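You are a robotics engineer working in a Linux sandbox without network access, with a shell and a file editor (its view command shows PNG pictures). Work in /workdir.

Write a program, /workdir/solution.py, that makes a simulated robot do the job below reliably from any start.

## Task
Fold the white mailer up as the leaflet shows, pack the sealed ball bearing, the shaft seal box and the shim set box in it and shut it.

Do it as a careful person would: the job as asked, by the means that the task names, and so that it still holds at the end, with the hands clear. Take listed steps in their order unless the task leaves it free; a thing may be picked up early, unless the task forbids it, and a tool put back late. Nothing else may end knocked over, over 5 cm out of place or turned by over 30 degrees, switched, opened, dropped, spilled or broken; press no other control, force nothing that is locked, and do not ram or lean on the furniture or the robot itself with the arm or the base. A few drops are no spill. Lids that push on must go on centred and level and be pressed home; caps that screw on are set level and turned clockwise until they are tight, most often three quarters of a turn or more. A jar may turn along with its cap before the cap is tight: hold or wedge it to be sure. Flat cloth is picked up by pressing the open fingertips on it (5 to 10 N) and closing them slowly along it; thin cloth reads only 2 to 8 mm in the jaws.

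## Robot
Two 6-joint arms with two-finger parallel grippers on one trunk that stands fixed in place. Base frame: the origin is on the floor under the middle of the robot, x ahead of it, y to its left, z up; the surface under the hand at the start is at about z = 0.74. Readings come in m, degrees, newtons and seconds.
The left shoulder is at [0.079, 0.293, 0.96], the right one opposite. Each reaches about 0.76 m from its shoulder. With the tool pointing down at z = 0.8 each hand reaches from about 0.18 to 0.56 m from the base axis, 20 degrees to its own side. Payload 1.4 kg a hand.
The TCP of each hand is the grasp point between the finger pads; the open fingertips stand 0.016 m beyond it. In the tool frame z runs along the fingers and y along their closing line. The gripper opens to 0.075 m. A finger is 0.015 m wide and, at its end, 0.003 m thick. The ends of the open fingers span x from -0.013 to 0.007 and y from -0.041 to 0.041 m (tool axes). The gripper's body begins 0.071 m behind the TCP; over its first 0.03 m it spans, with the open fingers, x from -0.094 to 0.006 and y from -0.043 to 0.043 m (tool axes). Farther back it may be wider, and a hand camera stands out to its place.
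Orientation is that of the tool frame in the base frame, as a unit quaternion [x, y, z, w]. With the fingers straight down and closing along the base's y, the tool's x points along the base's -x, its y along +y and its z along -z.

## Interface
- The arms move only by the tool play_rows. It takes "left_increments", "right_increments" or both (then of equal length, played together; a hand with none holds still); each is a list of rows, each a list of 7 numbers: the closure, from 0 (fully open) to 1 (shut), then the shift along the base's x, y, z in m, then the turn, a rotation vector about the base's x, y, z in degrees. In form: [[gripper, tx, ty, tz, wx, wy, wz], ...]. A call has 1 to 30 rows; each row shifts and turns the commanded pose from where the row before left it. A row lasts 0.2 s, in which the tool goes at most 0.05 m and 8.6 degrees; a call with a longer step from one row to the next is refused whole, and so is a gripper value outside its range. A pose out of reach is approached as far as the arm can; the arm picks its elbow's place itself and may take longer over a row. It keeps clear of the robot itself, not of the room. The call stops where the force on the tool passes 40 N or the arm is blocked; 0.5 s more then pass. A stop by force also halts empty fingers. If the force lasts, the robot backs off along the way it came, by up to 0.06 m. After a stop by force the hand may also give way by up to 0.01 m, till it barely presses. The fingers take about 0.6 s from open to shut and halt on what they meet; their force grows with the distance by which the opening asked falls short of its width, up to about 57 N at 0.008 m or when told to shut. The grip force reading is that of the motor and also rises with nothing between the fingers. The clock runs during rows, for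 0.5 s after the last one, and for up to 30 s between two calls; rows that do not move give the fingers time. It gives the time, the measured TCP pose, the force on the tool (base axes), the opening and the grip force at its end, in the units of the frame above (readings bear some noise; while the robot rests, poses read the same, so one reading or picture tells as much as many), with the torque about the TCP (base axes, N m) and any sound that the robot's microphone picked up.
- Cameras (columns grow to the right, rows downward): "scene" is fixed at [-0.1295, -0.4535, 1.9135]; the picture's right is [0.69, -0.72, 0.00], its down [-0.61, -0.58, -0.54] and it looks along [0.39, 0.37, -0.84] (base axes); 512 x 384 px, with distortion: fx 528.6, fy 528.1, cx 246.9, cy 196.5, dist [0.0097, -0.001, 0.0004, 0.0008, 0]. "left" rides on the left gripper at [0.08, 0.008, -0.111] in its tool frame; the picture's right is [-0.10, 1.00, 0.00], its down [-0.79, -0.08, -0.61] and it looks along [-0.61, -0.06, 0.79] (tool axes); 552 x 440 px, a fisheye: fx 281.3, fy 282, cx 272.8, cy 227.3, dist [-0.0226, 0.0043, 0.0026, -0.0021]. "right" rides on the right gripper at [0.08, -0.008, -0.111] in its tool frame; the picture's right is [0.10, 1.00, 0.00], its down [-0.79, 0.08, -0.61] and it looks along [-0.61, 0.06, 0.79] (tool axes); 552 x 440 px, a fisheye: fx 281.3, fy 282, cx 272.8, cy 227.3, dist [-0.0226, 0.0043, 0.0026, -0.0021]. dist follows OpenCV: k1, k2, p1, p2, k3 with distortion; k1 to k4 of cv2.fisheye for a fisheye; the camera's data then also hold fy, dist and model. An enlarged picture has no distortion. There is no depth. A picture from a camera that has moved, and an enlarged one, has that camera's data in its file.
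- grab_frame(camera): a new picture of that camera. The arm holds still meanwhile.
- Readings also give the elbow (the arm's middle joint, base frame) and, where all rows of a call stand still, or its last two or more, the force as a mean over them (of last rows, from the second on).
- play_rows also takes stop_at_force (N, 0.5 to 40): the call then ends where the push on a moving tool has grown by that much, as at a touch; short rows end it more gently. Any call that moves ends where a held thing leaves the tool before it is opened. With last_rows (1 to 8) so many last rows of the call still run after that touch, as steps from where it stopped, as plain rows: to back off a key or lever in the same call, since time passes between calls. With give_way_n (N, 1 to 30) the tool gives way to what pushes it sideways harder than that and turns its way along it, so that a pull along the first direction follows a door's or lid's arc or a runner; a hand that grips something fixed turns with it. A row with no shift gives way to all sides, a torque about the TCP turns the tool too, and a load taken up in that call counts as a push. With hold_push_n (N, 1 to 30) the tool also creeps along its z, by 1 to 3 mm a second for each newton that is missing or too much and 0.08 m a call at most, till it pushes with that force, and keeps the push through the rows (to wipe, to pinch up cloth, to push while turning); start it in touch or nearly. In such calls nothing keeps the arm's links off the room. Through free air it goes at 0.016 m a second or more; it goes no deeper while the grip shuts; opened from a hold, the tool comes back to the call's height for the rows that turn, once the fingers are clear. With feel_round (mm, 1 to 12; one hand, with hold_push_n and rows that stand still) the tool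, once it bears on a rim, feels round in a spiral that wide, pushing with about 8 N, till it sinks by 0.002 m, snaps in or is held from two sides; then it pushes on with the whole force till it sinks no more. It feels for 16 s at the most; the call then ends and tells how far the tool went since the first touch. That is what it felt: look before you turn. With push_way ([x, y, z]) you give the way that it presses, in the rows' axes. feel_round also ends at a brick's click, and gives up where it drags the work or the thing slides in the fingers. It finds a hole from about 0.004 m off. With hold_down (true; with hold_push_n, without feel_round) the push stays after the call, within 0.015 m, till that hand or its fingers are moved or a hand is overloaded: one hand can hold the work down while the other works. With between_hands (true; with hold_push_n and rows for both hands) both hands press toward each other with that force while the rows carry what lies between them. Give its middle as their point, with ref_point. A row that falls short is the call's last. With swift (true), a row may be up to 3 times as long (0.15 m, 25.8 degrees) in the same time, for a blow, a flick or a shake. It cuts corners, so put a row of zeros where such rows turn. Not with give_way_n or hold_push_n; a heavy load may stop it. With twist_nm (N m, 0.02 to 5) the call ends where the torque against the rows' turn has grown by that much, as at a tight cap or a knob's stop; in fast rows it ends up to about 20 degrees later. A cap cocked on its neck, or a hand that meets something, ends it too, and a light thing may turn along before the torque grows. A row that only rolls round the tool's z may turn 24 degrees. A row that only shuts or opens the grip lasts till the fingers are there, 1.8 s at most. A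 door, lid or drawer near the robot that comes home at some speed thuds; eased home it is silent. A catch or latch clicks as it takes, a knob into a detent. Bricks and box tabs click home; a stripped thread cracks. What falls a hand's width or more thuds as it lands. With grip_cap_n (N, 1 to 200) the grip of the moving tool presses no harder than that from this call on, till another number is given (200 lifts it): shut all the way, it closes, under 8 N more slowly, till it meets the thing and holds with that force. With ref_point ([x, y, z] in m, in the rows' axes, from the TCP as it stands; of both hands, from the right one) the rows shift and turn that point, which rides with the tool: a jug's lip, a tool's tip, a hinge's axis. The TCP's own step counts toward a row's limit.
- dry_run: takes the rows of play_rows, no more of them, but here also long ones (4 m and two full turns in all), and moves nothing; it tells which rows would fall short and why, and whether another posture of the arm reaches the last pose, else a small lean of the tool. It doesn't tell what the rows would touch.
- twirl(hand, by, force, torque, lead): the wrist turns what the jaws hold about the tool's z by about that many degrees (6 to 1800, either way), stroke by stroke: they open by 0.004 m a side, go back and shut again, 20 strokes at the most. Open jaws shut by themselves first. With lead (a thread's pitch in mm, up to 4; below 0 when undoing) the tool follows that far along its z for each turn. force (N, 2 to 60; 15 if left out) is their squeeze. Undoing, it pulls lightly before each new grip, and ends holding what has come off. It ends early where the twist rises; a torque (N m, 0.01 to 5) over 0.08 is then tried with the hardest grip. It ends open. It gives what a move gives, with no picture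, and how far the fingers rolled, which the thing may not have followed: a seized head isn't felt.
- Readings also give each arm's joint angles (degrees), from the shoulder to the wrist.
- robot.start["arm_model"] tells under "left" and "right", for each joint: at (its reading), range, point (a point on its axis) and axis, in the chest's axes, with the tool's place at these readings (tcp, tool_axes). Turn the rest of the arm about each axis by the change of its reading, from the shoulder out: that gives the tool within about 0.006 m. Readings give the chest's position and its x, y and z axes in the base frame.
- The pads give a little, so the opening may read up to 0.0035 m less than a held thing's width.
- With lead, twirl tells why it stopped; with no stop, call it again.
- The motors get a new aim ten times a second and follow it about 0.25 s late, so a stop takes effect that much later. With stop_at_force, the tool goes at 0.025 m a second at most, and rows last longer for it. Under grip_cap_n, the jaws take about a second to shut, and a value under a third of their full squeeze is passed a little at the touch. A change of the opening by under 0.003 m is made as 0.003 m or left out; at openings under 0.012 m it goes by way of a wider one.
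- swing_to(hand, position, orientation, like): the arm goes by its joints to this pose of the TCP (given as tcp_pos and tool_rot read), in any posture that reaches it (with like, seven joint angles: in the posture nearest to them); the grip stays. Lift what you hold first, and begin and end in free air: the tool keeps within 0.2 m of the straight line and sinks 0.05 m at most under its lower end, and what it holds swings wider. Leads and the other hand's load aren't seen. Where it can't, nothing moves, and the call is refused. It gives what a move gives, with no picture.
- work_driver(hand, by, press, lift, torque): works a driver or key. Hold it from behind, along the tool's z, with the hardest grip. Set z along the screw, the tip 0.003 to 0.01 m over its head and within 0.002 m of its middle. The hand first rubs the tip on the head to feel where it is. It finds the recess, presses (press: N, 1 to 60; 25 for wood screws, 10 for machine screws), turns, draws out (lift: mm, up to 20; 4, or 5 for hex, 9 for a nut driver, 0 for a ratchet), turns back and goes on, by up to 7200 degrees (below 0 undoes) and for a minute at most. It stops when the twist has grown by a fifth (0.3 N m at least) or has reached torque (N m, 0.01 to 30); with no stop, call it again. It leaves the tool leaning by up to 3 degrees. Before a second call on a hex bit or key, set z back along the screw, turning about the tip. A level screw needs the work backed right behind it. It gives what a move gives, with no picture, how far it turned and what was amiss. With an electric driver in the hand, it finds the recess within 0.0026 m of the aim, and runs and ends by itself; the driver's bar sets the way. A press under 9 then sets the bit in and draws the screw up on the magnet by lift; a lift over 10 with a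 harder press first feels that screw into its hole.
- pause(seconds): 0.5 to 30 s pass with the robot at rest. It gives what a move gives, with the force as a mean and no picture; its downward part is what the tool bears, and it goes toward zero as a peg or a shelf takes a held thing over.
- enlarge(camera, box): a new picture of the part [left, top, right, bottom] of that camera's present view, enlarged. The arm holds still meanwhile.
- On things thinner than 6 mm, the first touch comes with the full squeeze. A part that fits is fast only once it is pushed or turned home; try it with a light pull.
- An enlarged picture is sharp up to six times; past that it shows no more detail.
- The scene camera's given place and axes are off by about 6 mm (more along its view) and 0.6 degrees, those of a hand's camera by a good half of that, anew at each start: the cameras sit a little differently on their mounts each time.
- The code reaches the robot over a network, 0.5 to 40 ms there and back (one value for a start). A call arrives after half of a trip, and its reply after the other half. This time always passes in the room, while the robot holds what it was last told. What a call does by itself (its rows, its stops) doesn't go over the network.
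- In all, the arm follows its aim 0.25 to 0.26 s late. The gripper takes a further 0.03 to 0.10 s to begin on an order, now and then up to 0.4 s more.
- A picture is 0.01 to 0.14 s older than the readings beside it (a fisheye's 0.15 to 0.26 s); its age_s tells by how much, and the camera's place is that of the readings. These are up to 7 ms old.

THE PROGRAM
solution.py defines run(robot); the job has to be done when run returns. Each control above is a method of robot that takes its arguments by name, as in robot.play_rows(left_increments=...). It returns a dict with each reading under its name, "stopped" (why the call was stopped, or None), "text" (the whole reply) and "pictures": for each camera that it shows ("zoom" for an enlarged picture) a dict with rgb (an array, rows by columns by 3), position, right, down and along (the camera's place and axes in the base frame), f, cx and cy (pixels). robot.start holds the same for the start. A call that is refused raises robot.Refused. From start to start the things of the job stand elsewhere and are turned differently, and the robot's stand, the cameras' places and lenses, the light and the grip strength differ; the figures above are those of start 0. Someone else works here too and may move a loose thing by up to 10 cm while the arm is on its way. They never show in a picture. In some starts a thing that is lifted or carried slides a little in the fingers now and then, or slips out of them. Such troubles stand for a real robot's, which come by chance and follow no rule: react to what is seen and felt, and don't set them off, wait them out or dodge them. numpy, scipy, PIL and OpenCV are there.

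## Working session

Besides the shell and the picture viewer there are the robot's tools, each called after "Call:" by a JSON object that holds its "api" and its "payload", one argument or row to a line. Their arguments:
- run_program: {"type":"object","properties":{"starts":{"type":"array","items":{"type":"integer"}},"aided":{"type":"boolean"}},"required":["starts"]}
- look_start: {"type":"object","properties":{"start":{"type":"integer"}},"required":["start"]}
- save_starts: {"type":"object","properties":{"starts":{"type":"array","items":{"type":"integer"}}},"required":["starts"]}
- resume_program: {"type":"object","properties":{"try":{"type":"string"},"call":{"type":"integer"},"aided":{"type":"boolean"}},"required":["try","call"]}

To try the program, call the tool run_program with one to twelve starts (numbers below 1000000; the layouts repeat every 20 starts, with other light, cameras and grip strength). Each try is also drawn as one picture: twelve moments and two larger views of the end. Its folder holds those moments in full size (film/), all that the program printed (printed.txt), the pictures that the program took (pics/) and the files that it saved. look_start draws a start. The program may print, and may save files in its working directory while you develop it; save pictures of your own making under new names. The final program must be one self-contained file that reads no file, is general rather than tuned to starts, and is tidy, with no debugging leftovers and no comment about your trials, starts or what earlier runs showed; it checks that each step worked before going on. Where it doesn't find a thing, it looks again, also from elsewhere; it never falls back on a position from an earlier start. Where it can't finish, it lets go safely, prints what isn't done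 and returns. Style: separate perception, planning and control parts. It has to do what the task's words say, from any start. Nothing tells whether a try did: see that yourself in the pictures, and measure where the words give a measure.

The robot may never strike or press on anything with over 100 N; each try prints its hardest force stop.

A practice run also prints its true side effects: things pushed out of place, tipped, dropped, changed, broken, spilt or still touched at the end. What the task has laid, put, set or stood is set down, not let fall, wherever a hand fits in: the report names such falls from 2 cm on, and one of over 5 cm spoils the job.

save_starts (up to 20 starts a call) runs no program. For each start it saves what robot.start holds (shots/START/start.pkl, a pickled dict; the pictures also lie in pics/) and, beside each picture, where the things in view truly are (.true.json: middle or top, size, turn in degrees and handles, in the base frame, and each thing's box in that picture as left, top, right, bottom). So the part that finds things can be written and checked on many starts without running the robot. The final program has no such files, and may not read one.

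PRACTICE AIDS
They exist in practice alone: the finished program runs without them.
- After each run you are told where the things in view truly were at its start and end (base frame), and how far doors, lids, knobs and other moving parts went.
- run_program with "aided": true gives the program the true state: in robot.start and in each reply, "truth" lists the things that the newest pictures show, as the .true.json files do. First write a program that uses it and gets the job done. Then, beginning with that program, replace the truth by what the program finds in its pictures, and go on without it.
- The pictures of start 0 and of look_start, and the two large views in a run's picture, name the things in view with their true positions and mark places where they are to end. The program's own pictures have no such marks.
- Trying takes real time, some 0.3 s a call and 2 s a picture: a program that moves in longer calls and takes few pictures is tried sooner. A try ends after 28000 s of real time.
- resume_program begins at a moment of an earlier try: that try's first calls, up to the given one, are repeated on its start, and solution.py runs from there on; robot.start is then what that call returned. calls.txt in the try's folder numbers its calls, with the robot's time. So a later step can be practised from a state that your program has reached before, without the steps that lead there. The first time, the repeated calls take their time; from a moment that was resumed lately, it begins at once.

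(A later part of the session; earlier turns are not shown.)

View /workdir/tmp/a.png

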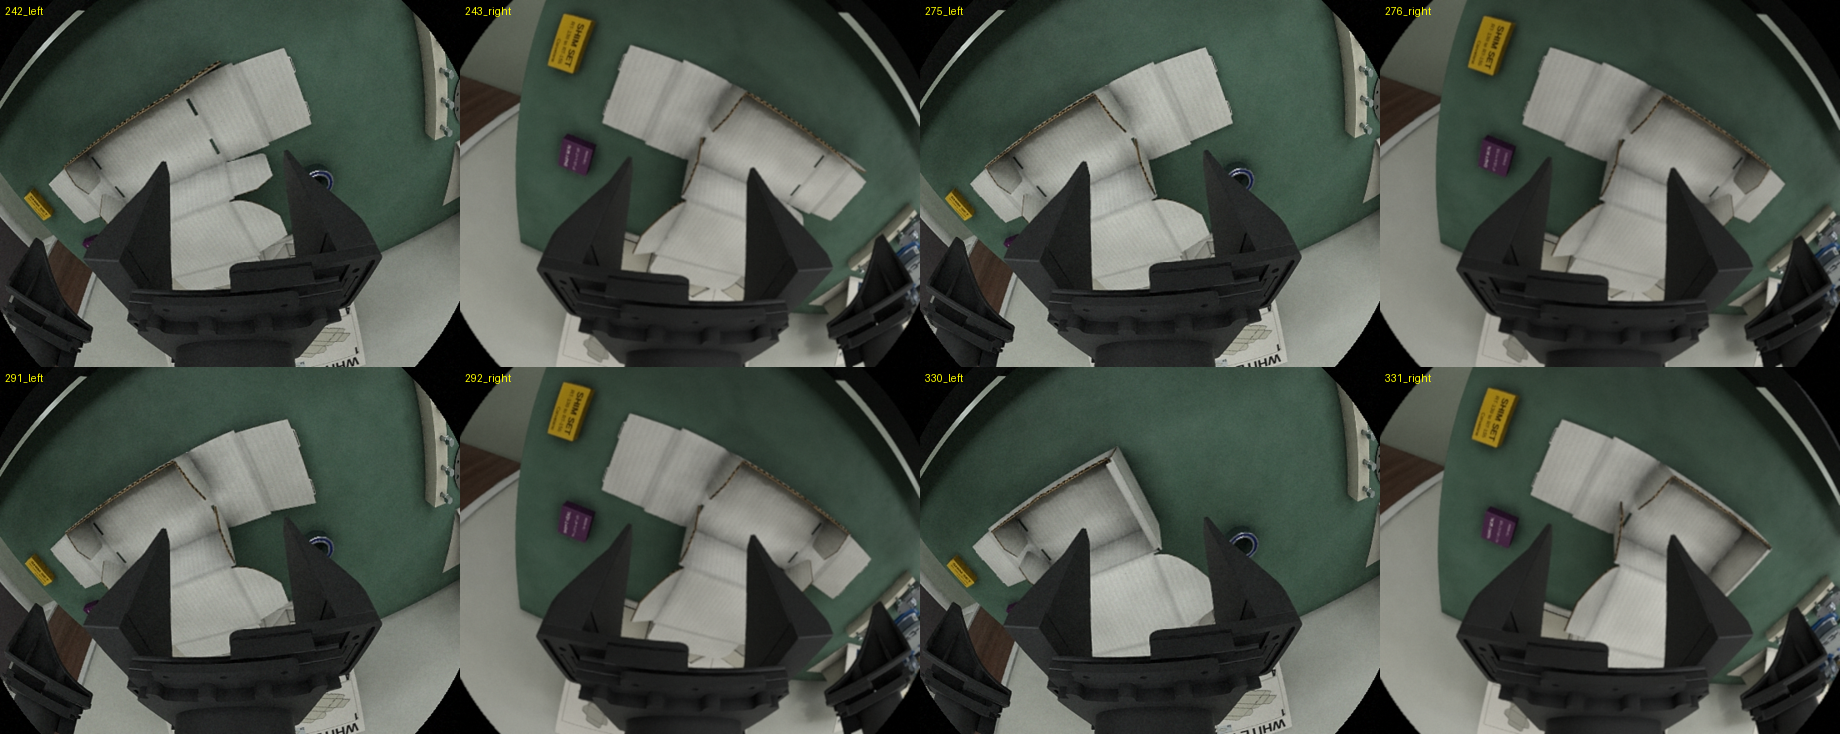

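```bash
cd /workdir && cat src/e_eyes.py; sed -n 176,203p src/c_plan.py; sed -n 56,90p src/c_plan.py; cat stub.py; cat exp_plain.py
```

```text
# How well the outline of a part fits when it is seen whole, and in part.
WHOLE, PARTLY = 0.72, 0.4


class Eyes:
    """What is known of the mailer, the parts and the table, kept up to date with the hand cameras."""

    def __init__(self, arms):
        self.arms = arms
        self.white = {}
        self.frame = None
        self.angles = {name: 0.0 for name in PANELS if name != "floor"}
        self.parts = {}
        self.packed = set()
        self.table = None

    def shoot(self, hand):
        picture = self.arms.robot.grab_frame(camera=hand)["pictures"][hand]
        arm, q = self.arms.arm[hand], read_joints(self.arms.reply, hand)
        self.white.setdefault(hand, white_of(picture))
        return Shot(hand, q, arm.chain.sag(q), View(picture, inverse(arm.chain.forward(q)) @ camera_pose(picture), self.white[hand]))

    def view(self, shot):
        """A picture, placed where the camera truly was."""
        errors = self.arms.arm[shot.hand].errors
        return shot.lens.placed(errors.true_pose(shot.q, shot.sag) @ shot.lens.place @ errors.camera)

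    def sight_blank(self, shot):
        """Where a camera sees the flat blank, in its own frame, or None."""
        view = self.view(shot)
        best = max((fit([view], frame, {}, {}, (0.01, 0.01), (20, 4), (30, 20, 14, 9, 5, 3, 2))
                    for frame in (find_blank(view), self.frame) if frame is not None), key=lambda found: found.matched)
        if best.matched < 90 or best.spread[3:6].max() > 2.5:
            return None
        blank = inverse(best.views[0].place) @ best.frame
        if self.frame is None:
            self.frame = view.place @ blank
        return blank

    def learn(self, sightings):
        """Corrects both arms by pictures with the blank in them, maps the table, and tells whether the pictures agree."""
        seen = [(shot, blank) for shot, blank in sightings if blank is not None]
        if any(sum(shot.hand == hand for shot, _ in seen) < 5 for hand in HANDS):
            return False
        errors, self.frame, scatter = calibrate({hand: arm.chain for hand, arm in self.arms.arm.items()}, seen, self.frame)
        if scatter > 2:
            return False
        for hand in HANDS:
            self.arms.arm[hand].errors = errors[hand]
        views = [self.view(shot) for shot, _ in sightings]
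        self.table = bare_table(views) | under_blank(self.frame, 8)
        for part in PARTS:
            if self.sight(part, views):
                self.table |= under_part(part, self.parts[part], 12)
        return True

    def look(self, expect):
        """Updates the mailer and the parts from new pictures, and tells whether they showed the mailer.

        expect holds the angles that the last step should have left."""
        views = [self.view(self.shoot(hand)) for hand in HANDS]
        found = read_mailer(views, self.frame, self.angles, expect)
        frame = self.frame
        for _ in range(3):
            if merit(found) < 0.25:
                frame = find_mailer(views, frame, {**self.angles, **expect})
                found = max(found, read_mailer(views, frame, self.angles, expect), key=merit)
        if merit(found) < 0.2 or found.matched < 120 or found.spread[:2].max() > 2.5:
            return False
        self.frame, self.angles = found.frame, found.angles
        for part in PARTS:
            if part not in self.packed:
                self.sight(part, views)
        return True

    def sight(self, part, views, least=WHOLE):
        """Notes where a part lies if a picture shows that much of it, and tells whether one does."""
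        place, score = max((find_part(view, part) for view in views), key=lambda found: found[1])
        if score > least:
            self.parts[part] = place
        return score > least

    def others(self, part):
        """The plots of the table on which the other parts lie."""
        plots = np.zeros(GROUND.shape[:2], bool)
        for other, place in self.parts.items():
            if other != part:
                plots |= under_part(other, place, 0)
        return plots

    def obstacles(self, part):
        """Points on the raised panels of the mailer and on the tops of the other parts."""
        poses = OUTLINE.poses(self.frame, self.angles)[OUTLINE.panel]
        points = np.einsum("nij,nj->ni", poses[:, :3, :3], OUTLINE.point) + poses[:, :3, 3]
        tops = np.insert(GROUND[self.others(part)] * MM, 2, TABLE + 18 * MM, 1)
        return np.vstack([points[points[:, 2] > TABLE + 10 * MM], tops])

    def askew(self, part):
        """How far a part sits from the middle of the jaws that carry it."""
        foot = apply(self.arms.where(part.hand), np.array(TIP) * MM) - GRIP_HEIGHT * MM * Z
        place, score = find_part(self.view(self.shoot(part.hand)), part, foot[2])
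        return np.clip(place[:3, 3] - foot, -12 * MM, 12 * MM) if score > WHOLE else 0 * Z

    def uncovered(self):
        """Whether the hands that stand over the mailer see the parts' colours in it. Purple is in the lid's print too."""
        inside = apply(self.frame, np.mgrid[-50:51:3, -80:81:3, 18:19].reshape(3, -1).T * MM)
        views = [self.view(self.shoot(hand)) for hand in HANDS]
        return sum(read_at(view.tinted(colour), view.project(inside)).sum() for view in views for colour in ("yellow", "blue")) > 100

    def in_box(self, part):
        """Whether the hand that stands over the mailer sees its part inside."""
        place, score = find_part(self.view(self.shoot(part.hand)), part, TABLE + CARD * MM)
        return score > PARTLY and (abs(apply(inverse(self.frame), place[:3, 3])[:2]) < (50 * MM, 80 * MM)).all()
    def on_ear(self, wall, wall_angle, angle, back=0, turn=0, tilt=0, effort=0, **options):
        sign, ear = -1 if wall == "front" else 1, f"right {wall} ear"
        rot = np.array([[0, 0, -sign], [-sign, 0, 0], [0, 1, 0]]) @ rot_y(0 if wall == "front" else -35)
        return self.way(rot_x(turn) @ rot_y(-tilt) @ rot, [sign * (61.5 + 42), -94.8 - 34, CARD / 2 - tilt / 8],
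                        (1 + turn / 4, 0, 16 + back), panel_pose(ear, {wall + " wall": wall_angle, ear: angle}),
                        push=0 * Z, twist=-sign * effort * crease_moment(57, angle) * Z, **options)

    def ear_twist(self, wall, wall_angle, start):
        """A front ear is met turned, to spare the wrist's range; a back ear tilted, to pass the lid's wing."""
        first, tilt, gap = (max(start, 18), 0, 56) if wall == "front" else (start, 20, 26)

        def way(angle, back=0, **options):
            return self.on_ear(wall, wall_angle + tilt * ramp(angle, (start, 0.4), (50, 0)), angle, back, **options)

        reach = [self.on_ear(wall, wall_angle, start, back, start - first, tilt, gap=gap, step=10) for back in (38, 0)]
        return (reach, way(first, gap=0, rows=6), [way(a, effort=1) for a in spaced(first, 152, 6.4)],
                [way(a, effort=(a - 86) / 66) for a in spaced(152, 86, 6.4)] + [Way(gap=24, rows=2), way(86, 45, step=15)])

    def steady(self, wall_angle, ear_angle):
        """A back ear pinched and drawn down: it stands the back wall nearly upright against the weight of the lid.

        Leaning out, the wall lifts its other ear under the side wall's top; leaning in, it gets under that top itself."""
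        reach = [self.on_ear("back", wall_angle, ear_angle, back, gap=26, step=10) for back in (38, 0)]
        draw = [self.on_ear("back", angle, ear_angle) for angle in spaced(wall_angle, 84, 3)]
        return reach, [Way(gap=0, rows=4), *draw, Way(rows=2)], [Way(gap=24, rows=3), self.on_ear("back", 87, ear_angle, 45, step=15)]

    # ---- A side wall rolled in: one finger turns the inner wall over, the other comes to back the outer wall

    """Paths on the mailer. They are written for the right hand and mirrored for the left."""

    def __init__(self, frame, hand):
        self.frame = frame
        self.flip = MIRROR if hand == "left" else np.eye(4)

    def pose(self, rot, place, point=TIP, carrier=np.eye(4)):
        """The pose that has a point of the tool at a place, perhaps on a panel that carries it."""
        local = pose(rot, (np.array(place, float) - rot @ np.array(point, float)) * MM)
        return self.frame @ self.flip @ carrier @ local @ self.flip

    def way(self, rot, place, point=TIP, carrier=np.eye(4), push=None, at=None, twist=(0, 0, 0), **options):
        """A leg to that pose. The tool pushes (N) at its point, or at another place, and twists (N m)."""
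        goal = self.pose(rot, place, point, carrier)
        if push is not None:
            frame = self.frame @ self.flip
            force = frame[:3, :3] @ np.array(push, float)
            where = apply(carrier, np.array(place) * MM) if at is None else np.array(at) * MM
            torque = frame[:3, :3] @ np.array(twist, float) * np.linalg.det(self.flip)
            options["load"] = np.r_[force, np.cross(apply(frame, where) - goal[:3, 3], force) + torque]
        return Way(goal, **options)

    # ---- Holding the card down

    def hold(self, u, v, rot, force, brace=0 * Z, z=CARD):
        """The way above a place, and the ways to press on it, braced against what the other hand will do."""
        place, point = np.array([u, v, z]), foremost(rot, -Z)
        return (self.way(rot, place + 12 * Z, point, gap=0),
                [self.way(rot, place, point, step=5), self.way(rot, place, point, push=-force * Z, rows=3),
                 self.way(rot, place, point, push=brace - force * Z, rows=2)])

    # ---- Prying a flat panel up by the friction of a fingertip on its edge, then swinging it from behind.
    #      The tool is turned a little, so that the fingertip's lowest corner meets the edge first.

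    def pry(self, rot, gap, edge, inward, crease, top, squeeze):
import sys; sys.path.insert(0,'/workdir'); from exp import run
from lab import *
import traceback
UPTO=None; WATCH={}
def run(robot):
    L=Lab(robot)
    try:
        if L.tap.resumed:
            for h in HANDS: L.arms.arm[h].lost=True; L.arms.resume(h)
        for n,f in L.job.steps():
            L.watch=WATCH.get(n); L.stage(n,f)
            if n==UPTO: return
        L.job.withdraw(); L.arms.wait(20); L.tap.grab_frame(camera='scene'); L.tap.p('== END',L.tap.angles())
    except (Trouble,robot.Refused) as e: L.tap.p('== TROUBLE',e); print('TROUBLE',e)
    except Exception: L.tap.p('== ERROR',traceback.format_exc()); print('ERROR')
    finally: L.tap.save()
```

```bash
cd /workdir && cat lab.py; cp stub.py solution.py; sed 's/^UPTO=None/UPTO="fold the left wall"/' exp_plain.py > exp.py; for d in runs/081_start*; do echo $d; grep -E '^== fold the (left ears|left wall)' $d/log.txt | cut -c1-330; done
```

```text
"""dev harness: loads src/ parts, adds truth-based eyes, logging, checkpoints"""
import sys,glob,pickle,os,time,copy,inspect
sys.path.insert(0,'/workdir')
for _f in sorted(glob.glob('/workdir/src/[a-z]_*.py')): exec(compile(open(_f).read(),_f,'exec'),globals())
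import dev
np.set_printoptions(precision=0,suppress=True,linewidth=170,floatmode='fixed')
AB=lambda n:''.join(w[0] for w in n.split()).upper()
class Tap:
    """wraps the robot: counts calls, logs notes and pictures"""
    def __init__(s,robot,out=None):
        s.robot=robot; s.Refused=robot.Refused; s.start=dict(robot.start); s.n=0; s.log=[]; s.truth={}; s.sim=bool(robot.start.get('sim')); s.tag=''; s.last=s.start; s.probe=None
        s.f=out or (sys.stdout if s.sim else open('log.txt','w')); s.resumed=s.start['time']>1 and not s.sim; s.seen={}; s.looks=[]
        s.upd(s.start)
    def p(s,*a): print(*a,file=s.f,flush=True)
    def upd(s,r):
        for t in r.get('truth') or []:
            n=t['name'].replace('white mailer ','').replace('tuck flap','tuck'); s.truth[n]=t
    def __getattr__(s,name):
        if name.startswith('__'): raise AttributeError(name)
        def call(**k):
            r=getattr(s.robot,name)(**k); s.n+=1; s.upd(r); lite={a:b for a,b in r.items() if a not in('pictures','truth')}
            if name in('grab_frame','enlarge'): s.log.append(('pic',k['camera'],dict(list(r['pictures'].values())[0]),r.get('truth'),s.last,s.tag))
            elif name!='dry_run':
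                s.last=lite; s.log.append(('move',lite,name,s.tag,k,s.probe() if s.probe else None))
                note=[x for x in r['text'].split('\n') if x and not x.startswith(('left_','right_','chest','time')) and 'allow a turn' not in x and 'stops so far' not in x]
                if note or r['stopped']: s.p('  NOTE',s.n,str(note)[:200],[(a,b) for a,b in r.items() if not a.startswith(('left','right','chest','time','text','stopped','pictures','truth'))])
            return r
        return call
    def angles(s,before=None):
        if 'white mailer' not in s.truth: return ''
        t=s.truth['white mailer']; now={AB(n):round(x['now']) for n,x in sorted(s.truth.items()) if 'now' in x}
        now['box']=f"{t['centre'][0]*1e3:.0f},{t['centre'][1]*1e3:.0f},{t['centre'][2]*1e3-741:.0f},y{(t['yaw']+270)%360-180:.0f},t{t['tilt']:.0f}"
        if 'left back ear' in s.truth: now['ez']=f"{(s.truth['left back ear']['centre'][2]-t['centre'][2])*1e3:.0f}"
        for n in ('sealed ball bearing','shaft seal box','shim set box'):
            if n in s.truth:
                p=apply(inverse(dev.box_frame(s.truth)),s.truth[n]['centre'])/MM
                if abs(p[0])<70 and abs(p[1])<100: now[n.split()[1]]=f"{p[0]:.0f},{p[1]:.0f},{p[2]:.0f}"
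        old=before if before is not None else {}
        ch={k:v for k,v in now.items() if (v!=old.get(k) if isinstance(v,str) else abs(v-old.get(k,0))>1.5)}; old.update(ch)
        return ' '.join(f'{k}={v}' for k,v in ch.items())
    def save(s):
        if s.sim:
            ims=[]
            for l in s.log:
                if l[0]=='pic' and l[2]['rgb'] is not None: im=l[2]['rgb'].copy(); cv2.putText(im,l[5],(4,16),0,.5,(255,255,0),1); ims.append(im)
            if ims: dev.montage(ims[::max(1,-(-len(ims)//12))][-12:],4,'/workdir/tmp/a.png',.85)
        else: pickle.dump((s.start,s.log),open('log.pkl','wb')); pickle.dump(s.looks,open('looks.pkl','wb'))
_jf=Arm.joints_for; WORST={}
def _jf2(s,*a):
    q,m=_jf(s,*a)
    if m>1.5e-3 and m>WORST.get(s.hand,(0,))[0]: WORST[s.hand]=(round(float(m),3),np.degrees(q).round().astype(int).tolist())
    return q,m
Arm.joints_for=_jf2
LASTFIT=[None]; _merit=merit
def merit(found):
    LASTFIT[0]=found; return _merit(found)
class Lab:
    """runs the steps of the Job with per-call logging and checkpoints"""
    def __init__(s,robot,out=None):
        s.tap=Tap(robot,out); s.arms=Arms(s.tap); s.done=[]; s.shown={}; s.watch=None
        s.no=int(os.getcwd().split('start')[-1].split('_')[0])
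        s.eyes=Eyes(s.arms); s.job=Job(s.arms,s.eyes)
        if s.tap.resumed:
            c=pickle.load(open(s.nearest(s.tap.start),'rb')); s.restore(c); s.tap.upd(s.tap.start)
        s.tap.probe=lambda:{h:{k:copy.deepcopy(v) for k,v in s.arms.arm[h].__dict__.items() if k not in('chain','trail','errors')} for h in HANDS}
        play=s.arms.play; look=s.eyes.look; sight=s.eyes.sight; learn=s.eyes.learn
        def logged(rows,**k):
            ok=play(rows,**k); st=inspect.stack(0); fr=[f for f in st if f.filename.endswith(('_job.py','exp.py','solution.py'))]
            if not any(f.function=='settle' for f in st[:3]): s.see(f'{fr[0].function}:{fr[0].lineno}'+''.join(f" x{f.frame.f_locals['effort']:.1f}{f.frame.f_locals['lead']:+.0f}" for f in st if f.function=='follow') if fr else '',list(rows),[f.function for f in fr])
            return ok
        def looked(*a,**k):
            t=time.process_time(); before=(s.eyes.frame,dict(s.eyes.angles),a,k); ok=look(*a,**k); f=LASTFIT[0]; T=s.tap.truth
            s.tap.looks.append((s.tap.n,before,[v.place for v in f.views],{h:s.arms.arm[h].errors for h in HANDS},dict(s.eyes.white)))
            d=inverse(dev.box_frame(T))@f.frame if 'white mailer' in T else np.eye(4)
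            s.tap.p(f'  LOOK[{s.tap.n}] {ok} m{f.matched} q{merit(f):.2f} at {f.frame[0,3]*1e3:.0f},{f.frame[1,3]*1e3:.0f},y{heading(f.frame):.0f} off {d[0,3]*1e3:.0f},{d[1,3]*1e3:.0f},y{heading(d):.1f}',' '.join(f"{AB(n)}={x:.0f}/{T.get(n,{}).get('now',0):.0f}" for n,x in f.angles.items() if (T and abs(x-T.get(n,{}).get('now',0))>3) or (a and n in a[0])),f'{time.process_time()-t:.1f}s')
            return ok
        def sighted(part,views,*a):
            ok=sight(part,views,*a); caller=inspect.stack(0)[1].function
            if caller!='look':
                P,sc=max((find_part(v,part) for v in views),key=lambda f:f[1]); t=s.tap.truth.get(part.name)
                s.tap.p(f'  SIGHT[{s.tap.n}] {caller} {part.colour} {sc:.2f}',*([P[:2,3]/MM,round(heading(P))] if P is not None else []),*(['truth',np.array(t['centre'])/MM,t['yaw']] if t else []))
            return ok
        def learned(sightings):
            ok=learn(sightings); f=s.eyes.frame
            s.tap.p(f'  LEARN[{s.tap.n}] {ok}',''.join('.x'[b is None] for _,b in sightings),*([f[:2,3]/MM,round(heading(f))] if f is not None else []),s.tap.angles(s.shown)); return ok
        askew=s.eyes.askew; in_box=s.eyes.in_box; G=globals(); fp=G['find_part']; last=[None]
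        def found(*a): last[0]=fp(*a); return last[0]
        G['find_part']=found
        def askewed(part):
            d=askew(part); s.tap.p(f'  ASKEW[{s.tap.n}] {part.colour} {last[0][1]:.2f}',s.eyes.frame[:3,:3].T@d/MM); return d
        def boxed(part):
            ok=in_box(part); P=last[0][0]; s.tap.p(f'  INBOX[{s.tap.n}] {part.colour} {ok} {last[0][1]:.2f}',P is not None and apply(inverse(s.eyes.frame),P[:3,3])/MM,s.tap.angles(s.shown)); return ok
        s.eyes.askew=askewed; s.eyes.in_box=boxed
        s.arms.play=logged; s.eyes.look=looked; s.eyes.sight=sighted; s.eyes.learn=learned
    def key(s,r): return '%.1f_%d'%(r['time'],abs(round(1e3*(r['left_tcp_pos'][0]+3*r['right_tcp_pos'][1]))))
    def nearest(s,r):
        t,k=map(float,s.key(r).split('_')); far=lambda f:(lambda a:abs(float(a[1])-t)*10+abs(float(a[2])-k))(os.path.basename(f)[:-4].split('_'))
        return min(glob.glob(f'/workdir/ck/{s.no}_*_*.pkl'),key=lambda f:(round(far(f)/3),-os.path.getmtime(f)))
    def state(s): return dict(arms={h:{k:v for k,v in s.arms.arm[h].__dict__.items() if k!='chain'} for h in HANDS},done=list(s.done),truth=s.tap.truth,n=s.tap.n,reply=s.tap.last,clicks=s.arms.clicks,eyes={k:v for k,v in s.eyes.__dict__.items() if k not in('arms','look','sight','learn','askew','in_box','uncovered','last','views')})
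    def restore(s,c):
        for h in HANDS: s.arms.arm[h].__dict__.update(c['arms'][h])
        s.done=c['done']; s.tap.truth=c['truth']; s.tap.n=s.tap.start['n0']=c['n']; s.arms.reply=c['reply']; s.eyes.__dict__.update(c['eyes'])
    def see(s,tag,hands,fns):
        s.tap.tag=tag; a=s.arms; t=lambda P:apply(inverse(s.eyes.frame)@P,np.array(TIP)*MM)/MM; fn=fns[0] if fns else ''; moving=fn in('travel','let_go','hold','survey')
        if s.eyes.frame is None or (any(f in('survey','inspect','let_go','park') for f in fns[:2]) and not WORST): return
        if s.watch and not moving: s.tap.grab_frame(camera={'other':OTHER[hands[0]],'own':hands[0]}.get(s.watch,s.watch))
        i=lambda v:','.join(f'{x:.0f}' for x in v+.001)
        s.tap.p(f"[{s.tap.n}] {tag if not moving else fn} "+' '.join(f"{h[0]}({i(t(a.where(h)))}) e({i(t(a.where(h))-t(a.aim(h)))}) w{a.opening(h):.{int(fn in('stroke','turn_down'))}f}"+(f' g{a.squeeze(h):.0f}' if fn=='stroke' else '') for h in hands)+' '+s.tap.angles(s.shown)+(f' REACH {WORST}' if WORST else ''))
        WORST.clear()
    def stage(s,name,fn):
        if name in s.done: return
        s.tap.p('--',name); fn(); s.done.append(name); s.tap.tag=name+' end'; os.makedirs('/workdir/ck',exist_ok=True)
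        s.arms.wait(.5); pickle.dump(s.state(),open(f"/workdir/ck/{s.no}_{s.key(s.arms.reply)}.pkl",'wb'))
        s.tap.p(f'== {name}: call {s.tap.n} t={s.arms.reply["time"]:.0f}',s.tap.angles())
runs/081_start125
== fold the left ears: call 207 t=370 BW=72 FW=86 LBE=82 LFE=84 L=-63 RBE=83 RFE=84 RLW=45 box=376,-4,1,y-1,t0 ez=37
== fold the left wall: call 264 t=473 BW=88 FW=88 LBE=90 LFE=90 LIW=88 LOW=90 LWT=91 L=-63 RBE=84 RFE=84 RLW=45 box=379,-6,0,y-1,t0 ez=32
runs/081_start126
== fold the left ears: call 197 t=358 BW=69 FW=86 LBE=83 LFE=84 L=-62 RBE=83 RFE=84 RLW=45 box=374,-1,1,y-1,t0 ez=38
== fold the left wall: call 254 t=462 BW=88 FW=88 LBE=90 LFE=90 LIW=90 LOW=90 LWT=89 L=-62 RBE=82 RFE=83 RLW=45 box=377,-3,0,y-1,t0 ez=32
runs/081_start127
== fold the left ears: call 217 t=390 BW=69 FW=86 LBE=84 LFE=84 L=-59 RBE=84 RFE=84 RLW=41 box=379,1,1,y0,t0 ez=37
== fold the left wall: call 272 t=493 BW=88 FW=88 LBE=90 LFE=90 LIW=90 LOW=90 LWT=89 L=-59 RBE=83 RFE=84 RLW=41 box=381,-1,1,y-1,t0 ez=31
runs/081_start133
== fold the left ears: call 247 t=450 BW=68 FW=85 LBE=83 LFE=84 L=-64 RBE=81 RFE=84 RLW=45 box=378,0,1,y0,t0 ez=38
== fold the left wall: call 300 t=551 BW=88 FW=88 LBE=90 LFE=90 LIW=86 LOW=90 LWT=94 L=-64 RBE=81 RFE=83 RLW=45 box=379,-4,1,y-1,t0 ez=31
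runs/081_start41
== fold the left ears: call 232 t=420 BW=74 FW=86 LBE=84 LFE=84 L=-63 RBE=82 RFE=83 RLW=42 box=375,-3,1,y-1,t0 ez=36
== fold the left wall: call 288 t=524 BW=88 FW=88 LBE=90 LFE=90 LIW=89 LOW=90 LWT=90 L=-63 RBE=82 RFE=83 RLW=42 box=376,-9,0,y-2,t0 ez=32
runs/081_start45
== fold the left ears: call 203 t=367 BW=72 FW=86 LBE=85 LFE=84 L=-64 RBE=83 RFE=83 RLW=41 box=382,-5,1,y-2,t0 ez=37
== fold the left wall: call 256 t=468 BW=88 FW=88 LBE=90 LFE=90 LIW=88 LOW=90 LWT=91 L=-64 RBE=83 RFE=83 RLW=41 box=384,-9,0,y-2,t0 ez=32
```

Call:
{"api": "run_program", "payload": {
  "starts": [144],
  "aided": true
}}

```text
start 144: the program ran to its end; ended at 547 s after 305 calls; force stops 0; side effects: none; picture: runs/083_start144/film.png
truly, at the start (base frame, m): white mailer middle [0.335, 0.08, 0.741], turned -113.0 degrees; sealed ball bearing middle [0.525, 0.217, 0.75], turned 180.0 degrees; white mailer inside top [0.339, 0.078, 0.743], turned -113.0 degrees; shaft seal box middle [0.533, -0.231, 0.749], turned 131.0 degrees; shim set box middle [0.387, -0.243, 0.748], turned 66.0 degrees; white mailer right back ear middle [0.372, -0.069, 0.741], turned to 0.0 degrees (shut 90.0, open 0.0); white mailer right lid wing middle [0.463, -0.094, 0.741], turned to 0.0 degrees (shut 90.0, open 0.0); white mailer front wall middle [0.25, 0.116, 0.741], turned to 0.0 degrees (shut 90.0, open 0.0); white mailer right inner wall middle [0.257, -0.104, 0.741], turned to 0.0 degrees (shut 90.0, open 0.0); white mailer right wall top middle [0.271, -0.072, 0.741], turned to 0.0 degrees (shut 90.0, open 0.0); white mailer left outer wall middle [0.386, 0.199, 0.741], turned to 0.0 degrees (shut 90.0, open 0.0); white mailer left front ear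 middle [0.298, 0.228, 0.741], turned to -0.0 degrees (shut 90.0, open 0.0); white mailer right outer wall middle [0.284, -0.04, 0.741], turned to 0.0 degrees (shut 90.0, open 0.0); white mailer back wall middle [0.421, 0.043, 0.741], turned to -0.0 degrees (shut 90.0, open 0.0); white mailer left wall top middle [0.399, 0.231, 0.741], turned to 0.0 degrees (shut 90.0, open 0.0); white mailer right front ear middle [0.203, 0.003, 0.741], turned to -0.0 degrees (shut 90.0, open 0.0)
truly, at the end (base frame, m): white mailer middle [0.372, -0.002, 0.741], turned -90.0 degrees; sealed ball bearing middle [0.525, 0.217, 0.75], turned 180.0 degrees; white mailer inside top [0.376, -0.002, 0.743], turned -90.0 degrees; shaft seal box middle [0.5, -0.249, 0.749], turned -180.0 degrees; shim set box middle [0.349, -0.304, 0.748], turned 0.0 degrees; white mailer left wall top middle [0.372, 0.094, 0.804], turned to 91.7 degrees (shut 90.0, open 0.0); white mailer left front ear middle [0.337, 0.094, 0.773], turned to 89.5 degrees (shut 90.0, open 0.0); white mailer left outer wall middle [0.372, 0.097, 0.773], turned to 89.5 degrees (shut 90.0, open 0.0); white mailer right front ear middle [0.336, -0.1, 0.773], turned to 83.2 degrees (shut 90.0, open 0.0); white mailer left inner wall middle [0.372, 0.09, 0.773], turned to 87.6 degrees (shut 90.0, open 0.0); white mailer right lid wing middle [0.485, -0.106, 0.844], turned to 45.1 degrees (shut 90.0, open 0.0); white mailer right back ear middle [0.407, -0.1, 0.773], turned to 83.2 degrees (shut 90.0, open 0.0); white mailer left lid wing middle [0.492, 0.108, 0.829], turned to 0.2 degrees (shut 90.0, open 0.0); white mailer right outer wall middle [0.371, -0.132, 0.741], turned to -0.0 degrees (shut 90.0, open 0.0); white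 mailer right wall top middle [0.371, -0.167, 0.742], turned to 0.1 degrees (shut 90.0, open 0.0); white mailer right inner wall middle [0.371, -0.201, 0.742], turned to 0.2 degrees (shut 90.0, open 0.0)
truly, parts that move: white mailer right back ear turns from 90 (shut) to 0 (open) degrees: 0 at the start, -32.7 to 151.1 on the way, 83.2 at the end; white mailer right lid wing turns from 90 (shut) to 0 (open) degrees: 0 at the start, 0 to 108.1 on the way, 45.1 at the end; white mailer front wall turns from 90 (shut) to 0 (open) degrees: 0 at the start, 0 to 144.9 on the way, 87.9 at the end; white mailer right inner wall turns from 90 (shut) to 0 (open) degrees: 0 at the start, 0 to 3.2 on the way, 0.2 at the end; white mailer right wall top turns from 90 (shut) to 0 (open) degrees: 0 at the start, -0.2 to 2.1 on the way, 0.1 at the end; white mailer left outer wall turns from 90 (shut) to 0 (open) degrees: 0 at the start, -4.9 to 90.5 on the way, 89.5 at the end; white mailer left front ear turns from 90 (shut) to 0 (open) degrees: -0 at the start, -22.4 to 152.3 on the way, 89.5 at the end; white mailer right outer wall turns from 90 (shut) to 0 (open) degrees: 0 at the start, -6.8 to 1.2 on the way, -0 at the end
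```

```bash
cd /workdir && grep -n grab_frame runs/082_start144/calls.txt | sed -n '44,66p' | cut -d: -f2 | tr '\n' ';'; echo; awk '$1>=240 && $1<=318 {printf "%s:%s%s ", $1,$2,($4=="play_rows"?"":"("$4")")}' runs/082_start144/calls.txt; echo; sed -n '/^-- fold the left wall/,$p' runs/083_start144/log.txt | cut -c1-200; ls probe*.py tmp/probe* 2>/dev/null
```

```text
207 356.6 s grab_frame;235 418.0 s grab_frame;236 418.0 s grab_frame;250 446.1 s grab_frame;251 446.2 s grab_frame;286 518.2 s grab_frame;287 518.3 s grab_frame;296 537.7 s grab_frame;297 537.7 s grab_frame;311 565.5 s grab_frame;312 565.5 s grab_frame;326 593.1 s grab_frame;327 593.1 s grab_frame;344 624.4 s grab_frame;345 624.4 s grab_frame;400 722.0 s grab_frame;401 722.0 s grab_frame;452 820.9 s grab_frame;453 821.0 s grab_frame;506 919.3 s grab_frame;507 919.3 s grab_frame;560 1018.7 s grab_frame;561 1018.8 s grab_frame;
240:427.4 241:429.5 242:434.0 243:435.1 244:436.4 245:437.5 246:438.2 247:439.7 248:441.2 249:446.1 250:446.1(grab_frame) 251:446.2(grab_frame) 252:452.7 253:453.6 254:454.5 255:455.4 256:457.6 257:459.5 258:460.6 259:461.8 260:463.4 261:464.5 262:465.6 263:466.7 264:467.8 265:469.3 266:474.3 267:475.2 268:479.4 269:480.6 270:481.6 271:482.8 272:484.2 273:486.4 274:490.1 275:492.9 276:494.2 277:497.0 278:500.0 279:503.7 280:508.2 281:509.1 282:510.0 283:512.6 284:514.1 285:518.2 286:518.2(grab_frame) 287:518.3(grab_frame) 288:522.7 289:526.8 290:527.7 291:528.6 292:529.5 293:532.0 294:533.6 295:537.7 296:537.7(grab_frame) 297:537.7(grab_frame) 298:544.1 299:545.0 300:545.9 301:546.8 302:548.9 303:553.4 304:554.5 305:555.7 306:556.8 307:557.5 308:559.0 309:560.5 310:565.4 311:565.5(grab_frame) 312:565.5(grab_frame) 313:571.9 314:572.8 315:573.7 316:574.6 317:576.8 318:581.3 
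-- fold the left wall
[250] travel r(-2,-40,18) e(-2,-0,0) w0 l(10,206,14) e(1,-1,0) w56 
[254] hold r(-1,-38,6) e(-1,2,-0) w0 box=369,2,0,y0,t0 ez=38
[255] pry:295 l(7,201,7) e(-1,-1,-0) w57 
[256] pry:296 x1.0+0 l(7,194,42) e(-1,-3,2) w57 LIW=10 LOW=6 LWT=11
[257] pry:296 x0.9-0 l(7,174,70) e(-1,-7,0) w56 LIW=15 LOW=12 LWT=26
[258] pry:296 x0.8-1 l(7,149,91) e(-1,-9,-2) w56 LOW=19 LWT=42
[259] pry:296 x0.7-1 l(7,142,95) e(-1,-7,-4) w56 LOW=22 LWT=44
[260] pry:297 l(7,194,66) e(-1,-5,0) w56 LIW=1 LOW=5 LWT=18
  LOOK[264] True m450 q0.47 at 367,-2,y-0 off -2,-4,y-0.5 L=-60/-64 LOW=6/5 LWT=18/18 LIW=1/1 1.3s
[265] travel r(-5,-41,17) e(-5,-1,-0) w0 l(-8,250,23) e(0,0,-1) w0 
[268] hold r(-1,-37,6) e(-1,2,0) w0 
[269] roll_side:396 l(-10,219,7) e(-2,0,-2) w0 
[270] roll_side:397 x1.0+0 l(-8,202,40) e(0,-1,2) w0 LIW=4 LOW=12 LWT=26
[271] roll_side:397 x0.9-1 l(-8,182,66) e(0,1,0) w0 LIW=6 LOW=24 LWT=32
[272] roll_side:397 x1.0-0 l(-8,162,82) e(-0,2,-2) w15 LOW=41 LWT=34
[273] roll_side:397 x1.1+1 l(-7,132,90) e(-1,1,-1) w38 FW=83 LOW=63
[274] roll_side:397 x1.0+1 l(-7,100,85) e(-2,-1,1) w63 LBE=87 LFE=88 LIW=8 LOW=83
[275] roll_side:397 x1.0+0 l(-7,84,68) e(-3,-0,-1) w74 LBE=97 LFE=90 LIW=12 LOW=90 LWT=45
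[276] roll_side:397 x1.0-0 l(-7,78,55) e(-2,1,0) w74 LIW=27 LWT=50
[278] travel r(38,-99,91) e(0,2,1) w26 LIW=30
[281] turn_down:418 r(26,-99,44) e(-7,-0,-2) w2.0 LBE=90 LIW=32 LWT=52 box=368,1,0,y-1,t0 ez=33
[282] turn_down:420 x1.0+0 l(-6,74,41) e(-0,1,-2) w64.0 LWT=72 box=369,1,0,y-1,t0
[283] turn_down:420 x0.9-1 l(-7,74,35) e(-1,0,-0) w55.4 LIW=35 LWT=84 box=370,0,1,y-1,t0 ez=32
[284] turn_down:420 x1.0-0 l(-8,75,26) e(-0,-2,0) w44.1 LIW=48 LOW=88 LWT=90 box=370,-1,1,y-1,t0 ez=31
[285] turn_down:420 x1.0+0 l(-8,79,18) e(0,-3,-1) w36.3 LIW=61 box=371,-1,1,y-1,t0
  NOTE 286 ['stopped in row 8 (left hand): the held thing left the tool; the commanded pose is now the measured one'] []
[287] turn_down:420 l(-7,91,13) e(1,-4,1) w9.4 LIW=106 LOW=90 LWT=74 box=371,-4,1,y0,t0
[287] turn_down:420 l(-7,91,13) e(1,-4,1) w9.4 
[288] stroke:434 l(-10,96,36) e(-2,1,-1) w17.2 g0 BW=87
[289] stroke:435 l(-9,95,37) e(-1,0,-0) w9.4 g4 box=371,-2,1,y-1,t0 ez=32
[290] stroke:440 l(-9,95,35) e(-1,0,0) w9.7 g5 LIW=102 LWT=78 ez=31
  NOTE 291 ['heard: click, click'] [('heard', 'click, click')]
[291] stroke:440 l(-8,95,28) e(-0,0,1) w9.7 g6 LIW=100 LWT=80
  NOTE 292 ['stopped in row 2 (left hand): the held thing left the tool; the commanded pose is now the measured one'] []
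[293] turn_down:426 r(8,-97,83) e(2,1,-0) w24.6 FW=88 box=372,-2,1,y0,t0
[293] turn_down:426 r(8,-97,83) e(2,1,-0) w24.6 
[294] roll_side:402 l(-4,92,85) e(4,-3,-0) w28 box=372,-2,0,y0,t0 ez=32
[297] travel l(-2,91,75) e(-2,1,-3) w0 
[300] press_side:375 l(-1,94,66) e(-1,4,-0) w0 LIW=88 LWT=92 box=372,-2,1,y0,t0 ez=31
  LOOK[304] True m355 q0.49 at 371,-3,y-0 off -1,-1,y-0.2 L=-60/-64 1.2s
== fold the left wall: call 305 t=547 BW=88 FW=88 LBE=90 LFE=90 LIW=88 LOW=90 LWT=92 L=-64 RBE=83 RFE=83 RLW=45 box=372,-2,0,y0,t0 ez=32
tmp/probe_stroke.py
```

```bash
cd /workdir && cat > solution.py <<'EOF'
def run(robot):
    s=robot.start
    print({k:s[k] for k in ('time','left_tcp_pos','right_tcp_pos','left_gripper_width','right_gripper_width','left_wrist_force','right_wrist_force','stopped') if k in s})
EOF
```

```text
(no output)
```

Call:
{"api": "resume_program", "payload": {
  "try": "082_start144",
  "call": 273,
  "aided": true
}}

```text
start 144: the program ran to its end; ended at 486 s after 0 calls; force stops 0; side effects: kit mailer right back ear is still touched; kit mailer left side is still touched; kit mailer left inner is still touched; picture: runs/084_start144/film.png
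truly, at the start (base frame, m): white mailer middle [0.335, 0.08, 0.741], turned -113.0 degrees; sealed ball bearing middle [0.525, 0.217, 0.75], turned 180.0 degrees; white mailer inside top [0.339, 0.078, 0.743], turned -113.0 degrees; shaft seal box middle [0.533, -0.231, 0.749], turned 131.0 degrees; shim set box middle [0.387, -0.243, 0.748], turned 66.0 degrees; white mailer right back ear middle [0.372, -0.069, 0.741], turned to 0.0 degrees (shut 90.0, open 0.0); white mailer right lid wing middle [0.463, -0.094, 0.741], turned to 0.0 degrees (shut 90.0, open 0.0); white mailer front wall middle [0.25, 0.116, 0.741], turned to 0.0 degrees (shut 90.0, open 0.0); white mailer right inner wall middle [0.257, -0.104, 0.741], turned to 0.0 degrees (shut 90.0, open 0.0); white mailer right wall top middle [0.271, -0.072, 0.741], turned to 0.0 degrees (shut 90.0, open 0.0); white mailer left outer wall middle [0.386, 0.199, 0.741], turned to 0.0 degrees (shut 90.0, open 0.0); white mailer left front ear middle [0.298, 0.228, 0.741], turned to -0.0 degrees (shut 90.0, open 0.0); white mailer right outer wall middle [0.284, -0.04, 0.741], turned to 0.0 degrees (shut 90.0, open 0.0); white mailer back wall middle [0.421, 0.043, 0.741], turned to -0.0 degrees (shut 90.0, open 0.0); white mailer left wall top middle [0.399, 0.231, 0.741], turned to 0.0 degrees (shut 90.0, open 0.0); white mailer right front ear middle [0.203, 0.003, 0.741], turned to -0.0 degrees (shut 90.0, open 0.0)
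truly, at the end (base frame, m): white mailer middle [0.383, -0.004, 0.742], turned -89.0 degrees; sealed ball bearing middle [0.525, 0.217, 0.75], turned 180.0 degrees; white mailer inside top [0.387, -0.004, 0.743], turned -89.0 degrees; shaft seal box middle [0.507, -0.248, 0.749], turned -180.0 degrees; shim set box middle [0.353, -0.303, 0.748], turned 0.0 degrees; white mailer left outer wall middle [0.381, 0.095, 0.773], turned to 89.7 degrees (shut 90.0, open 0.0); white mailer left inner wall middle [0.381, 0.088, 0.775], turned to 103.0 degrees (shut 90.0, open 0.0); white mailer left front ear middle [0.344, 0.091, 0.774], turned to 89.5 degrees (shut 90.0, open 0.0); white mailer right back ear middle [0.421, -0.101, 0.774], turned to 82.2 degrees (shut 90.0, open 0.0); white mailer left wall top middle [0.381, 0.092, 0.805], turned to 76.2 degrees (shut 90.0, open 0.0); white mailer left back ear middle [0.417, 0.092, 0.773], turned to 89.5 degrees (shut 90.0, open 0.0); white mailer right front ear middle [0.347, -0.102, 0.775], turned to 83.5 degrees (shut 90.0, open 0.0); white mailer right outer wall middle [0.385, -0.134, 0.742], turned to 0.0 degrees (shut 90.0, open 0.0); white mailer right wall top middle [0.386, -0.168, 0.743], turned to 0.3 degrees (shut 90.0, open 0.0); white mailer right lid wing middle [0.499, -0.106, 0.845], turned to 40.8 degrees (shut 90.0, open 0.0); white mailer front wall middle [0.318, -0.005, 0.773], turned to 84.4 degrees (shut 90.0, open 0.0)
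truly, parts that move: white mailer right back ear turns from 90 (shut) to 0 (open) degrees: 0 at the start, -27.9 to 150.1 on the way, 82.2 at the end; white mailer right lid wing turns from 90 (shut) to 0 (open) degrees: 0 at the start, 0 to 102.9 on the way, 40.8 at the end; white mailer front wall turns from 90 (shut) to 0 (open) degrees: 0 at the start, 0 to 145 on the way, 84.4 at the end; white mailer right inner wall turns from 90 (shut) to 0 (open) degrees: 0 at the start, -0.1 to 3.9 on the way, 0.3 at the end; white mailer right wall top turns from 90 (shut) to 0 (open) degrees: 0 at the start, -0.2 to 2.3 on the way, 0.3 at the end; white mailer left outer wall turns from 90 (shut) to 0 (open) degrees: 0 at the start, -9.5 to 90.9 on the way, 89.7 at the end; white mailer left front ear turns from 90 (shut) to 0 (open) degrees: -0 at the start, -22.9 to 151.8 on the way, 89.5 at the end; white mailer right outer wall turns from 90 (shut) to 0 (open) degrees: 0 at the start, -8.3 to 2.4 on the way, 0 at the end
{'time': 486.4, 'left_tcp_pos': [0.366, 0.0941, 0.7653], 'right_tcp_pos': [0.4051, -0.1, 0.8003], 'left_gripper_width': 0.0129, 'right_gripper_width': 0.002, 'left_wrist_force': [1.8, -2.1, -1.5], 'right_wrist_force': [1.0, 1.2, -0.5], 'stopped': None}
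```

Call:
{"api": "resume_program", "payload": {
  "try": "082_start144",
  "call": 277,
  "aided": true
}}

```text
start 144: the program ran to its end; ended at 497 s after 0 calls; force stops 0; side effects: kit mailer left side is still touched; kit mailer left inner is still touched; picture: runs/085_start144/film.png
truly, at the start (base frame, m): white mailer middle [0.335, 0.08, 0.741], turned -113.0 degrees; sealed ball bearing middle [0.525, 0.217, 0.75], turned 180.0 degrees; white mailer inside top [0.339, 0.078, 0.743], turned -113.0 degrees; shaft seal box middle [0.533, -0.231, 0.749], turned 131.0 degrees; shim set box middle [0.387, -0.243, 0.748], turned 66.0 degrees; white mailer right back ear middle [0.372, -0.069, 0.741], turned to 0.0 degrees (shut 90.0, open 0.0); white mailer right lid wing middle [0.463, -0.094, 0.741], turned to 0.0 degrees (shut 90.0, open 0.0); white mailer front wall middle [0.25, 0.116, 0.741], turned to 0.0 degrees (shut 90.0, open 0.0); white mailer right inner wall middle [0.257, -0.104, 0.741], turned to 0.0 degrees (shut 90.0, open 0.0); white mailer right wall top middle [0.271, -0.072, 0.741], turned to 0.0 degrees (shut 90.0, open 0.0); white mailer left outer wall middle [0.386, 0.199, 0.741], turned to 0.0 degrees (shut 90.0, open 0.0); white mailer left front ear middle [0.298, 0.228, 0.741], turned to -0.0 degrees (shut 90.0, open 0.0); white mailer right outer wall middle [0.284, -0.04, 0.741], turned to 0.0 degrees (shut 90.0, open 0.0); white mailer back wall middle [0.421, 0.043, 0.741], turned to -0.0 degrees (shut 90.0, open 0.0); white mailer left wall top middle [0.399, 0.231, 0.741], turned to 0.0 degrees (shut 90.0, open 0.0); white mailer right front ear middle [0.203, 0.003, 0.741], turned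 to -0.0 degrees (shut 90.0, open 0.0)
truly, at the end (base frame, m): white mailer middle [0.381, 0.006, 0.742], turned -89.0 degrees; sealed ball bearing middle [0.525, 0.217, 0.75], turned 180.0 degrees; white mailer inside top [0.385, 0.006, 0.743], turned -89.0 degrees; shaft seal box middle [0.507, -0.248, 0.749], turned -180.0 degrees; shim set box middle [0.353, -0.303, 0.748], turned 0.0 degrees; white mailer left front ear middle [0.345, 0.1, 0.773], turned to 89.9 degrees (shut 90.0, open 0.0); white mailer left outer wall middle [0.38, 0.104, 0.773], turned to 90.3 degrees (shut 90.0, open 0.0); white mailer left inner wall middle [0.38, 0.098, 0.775], turned to 100.8 degrees (shut 90.0, open 0.0); white mailer left wall top middle [0.38, 0.1, 0.805], turned to 79.6 degrees (shut 90.0, open 0.0); white mailer left back ear middle [0.415, 0.102, 0.773], turned to 89.9 degrees (shut 90.0, open 0.0); white mailer right front ear middle [0.348, -0.093, 0.773], turned to 83.3 degrees (shut 90.0, open 0.0); white mailer right back ear middle [0.42, -0.098, 0.773], turned to 70.0 degrees (shut 90.0, open 0.0); white mailer right outer wall middle [0.384, -0.124, 0.742], turned to 0.0 degrees (shut 90.0, open 0.0); white mailer front wall middle [0.319, 0.005, 0.773], turned to 87.7 degrees (shut 90.0, open 0.0); white mailer right wall top middle [0.384, -0.159, 0.742], turned to 0.2 degrees (shut 90.0, open 0.0); white mailer right lid wing middle [0.496, -0.097, 0.845], turned to 40.8 degrees (shut 90.0, open 0.0)
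truly, parts that move: white mailer right back ear turns from 90 (shut) to 0 (open) degrees: 0 at the start, 0 to 82.2 on the way, 70 at the end; white mailer right lid wing turns from 90 (shut) to 0 (open) degrees: 0 at the start, 0 to 40.8 on the way, 40.8 at the end; white mailer front wall turns from 90 (shut) to 0 (open) degrees: 0 at the start, 0 to 87.7 on the way, 87.7 at the end; white mailer right inner wall turns from 90 (shut) to 0 (open) degrees: 0 at the start, 0 to 0 on the way, 0 at the end; white mailer right wall top turns from 90 (shut) to 0 (open) degrees: 0 at the start, 0 to 0.3 on the way, 0.2 at the end; white mailer left outer wall turns from 90 (shut) to 0 (open) degrees: 0 at the start, 0 to 90.3 on the way, 90.3 at the end; white mailer left front ear turns from 90 (shut) to 0 (open) degrees: -0 at the start, -0 to 89.9 on the way, 89.9 at the end; white mailer right outer wall turns from 90 (shut) to 0 (open) degrees: 0 at the start, 0 to 0 on the way, 0 at the end
{'time': 497.0, 'left_tcp_pos': [0.3564, 0.1014, 0.7681], 'right_tcp_pos': [0.3814, -0.1011, 0.8361], 'left_gripper_width': 0.009, 'right_gripper_width': 0.0242, 'left_wrist_force': [-0.9, 0.1, 0.3], 'right_wrist_force': [1.7, 1.4, -0.6], 'stopped': None}
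```

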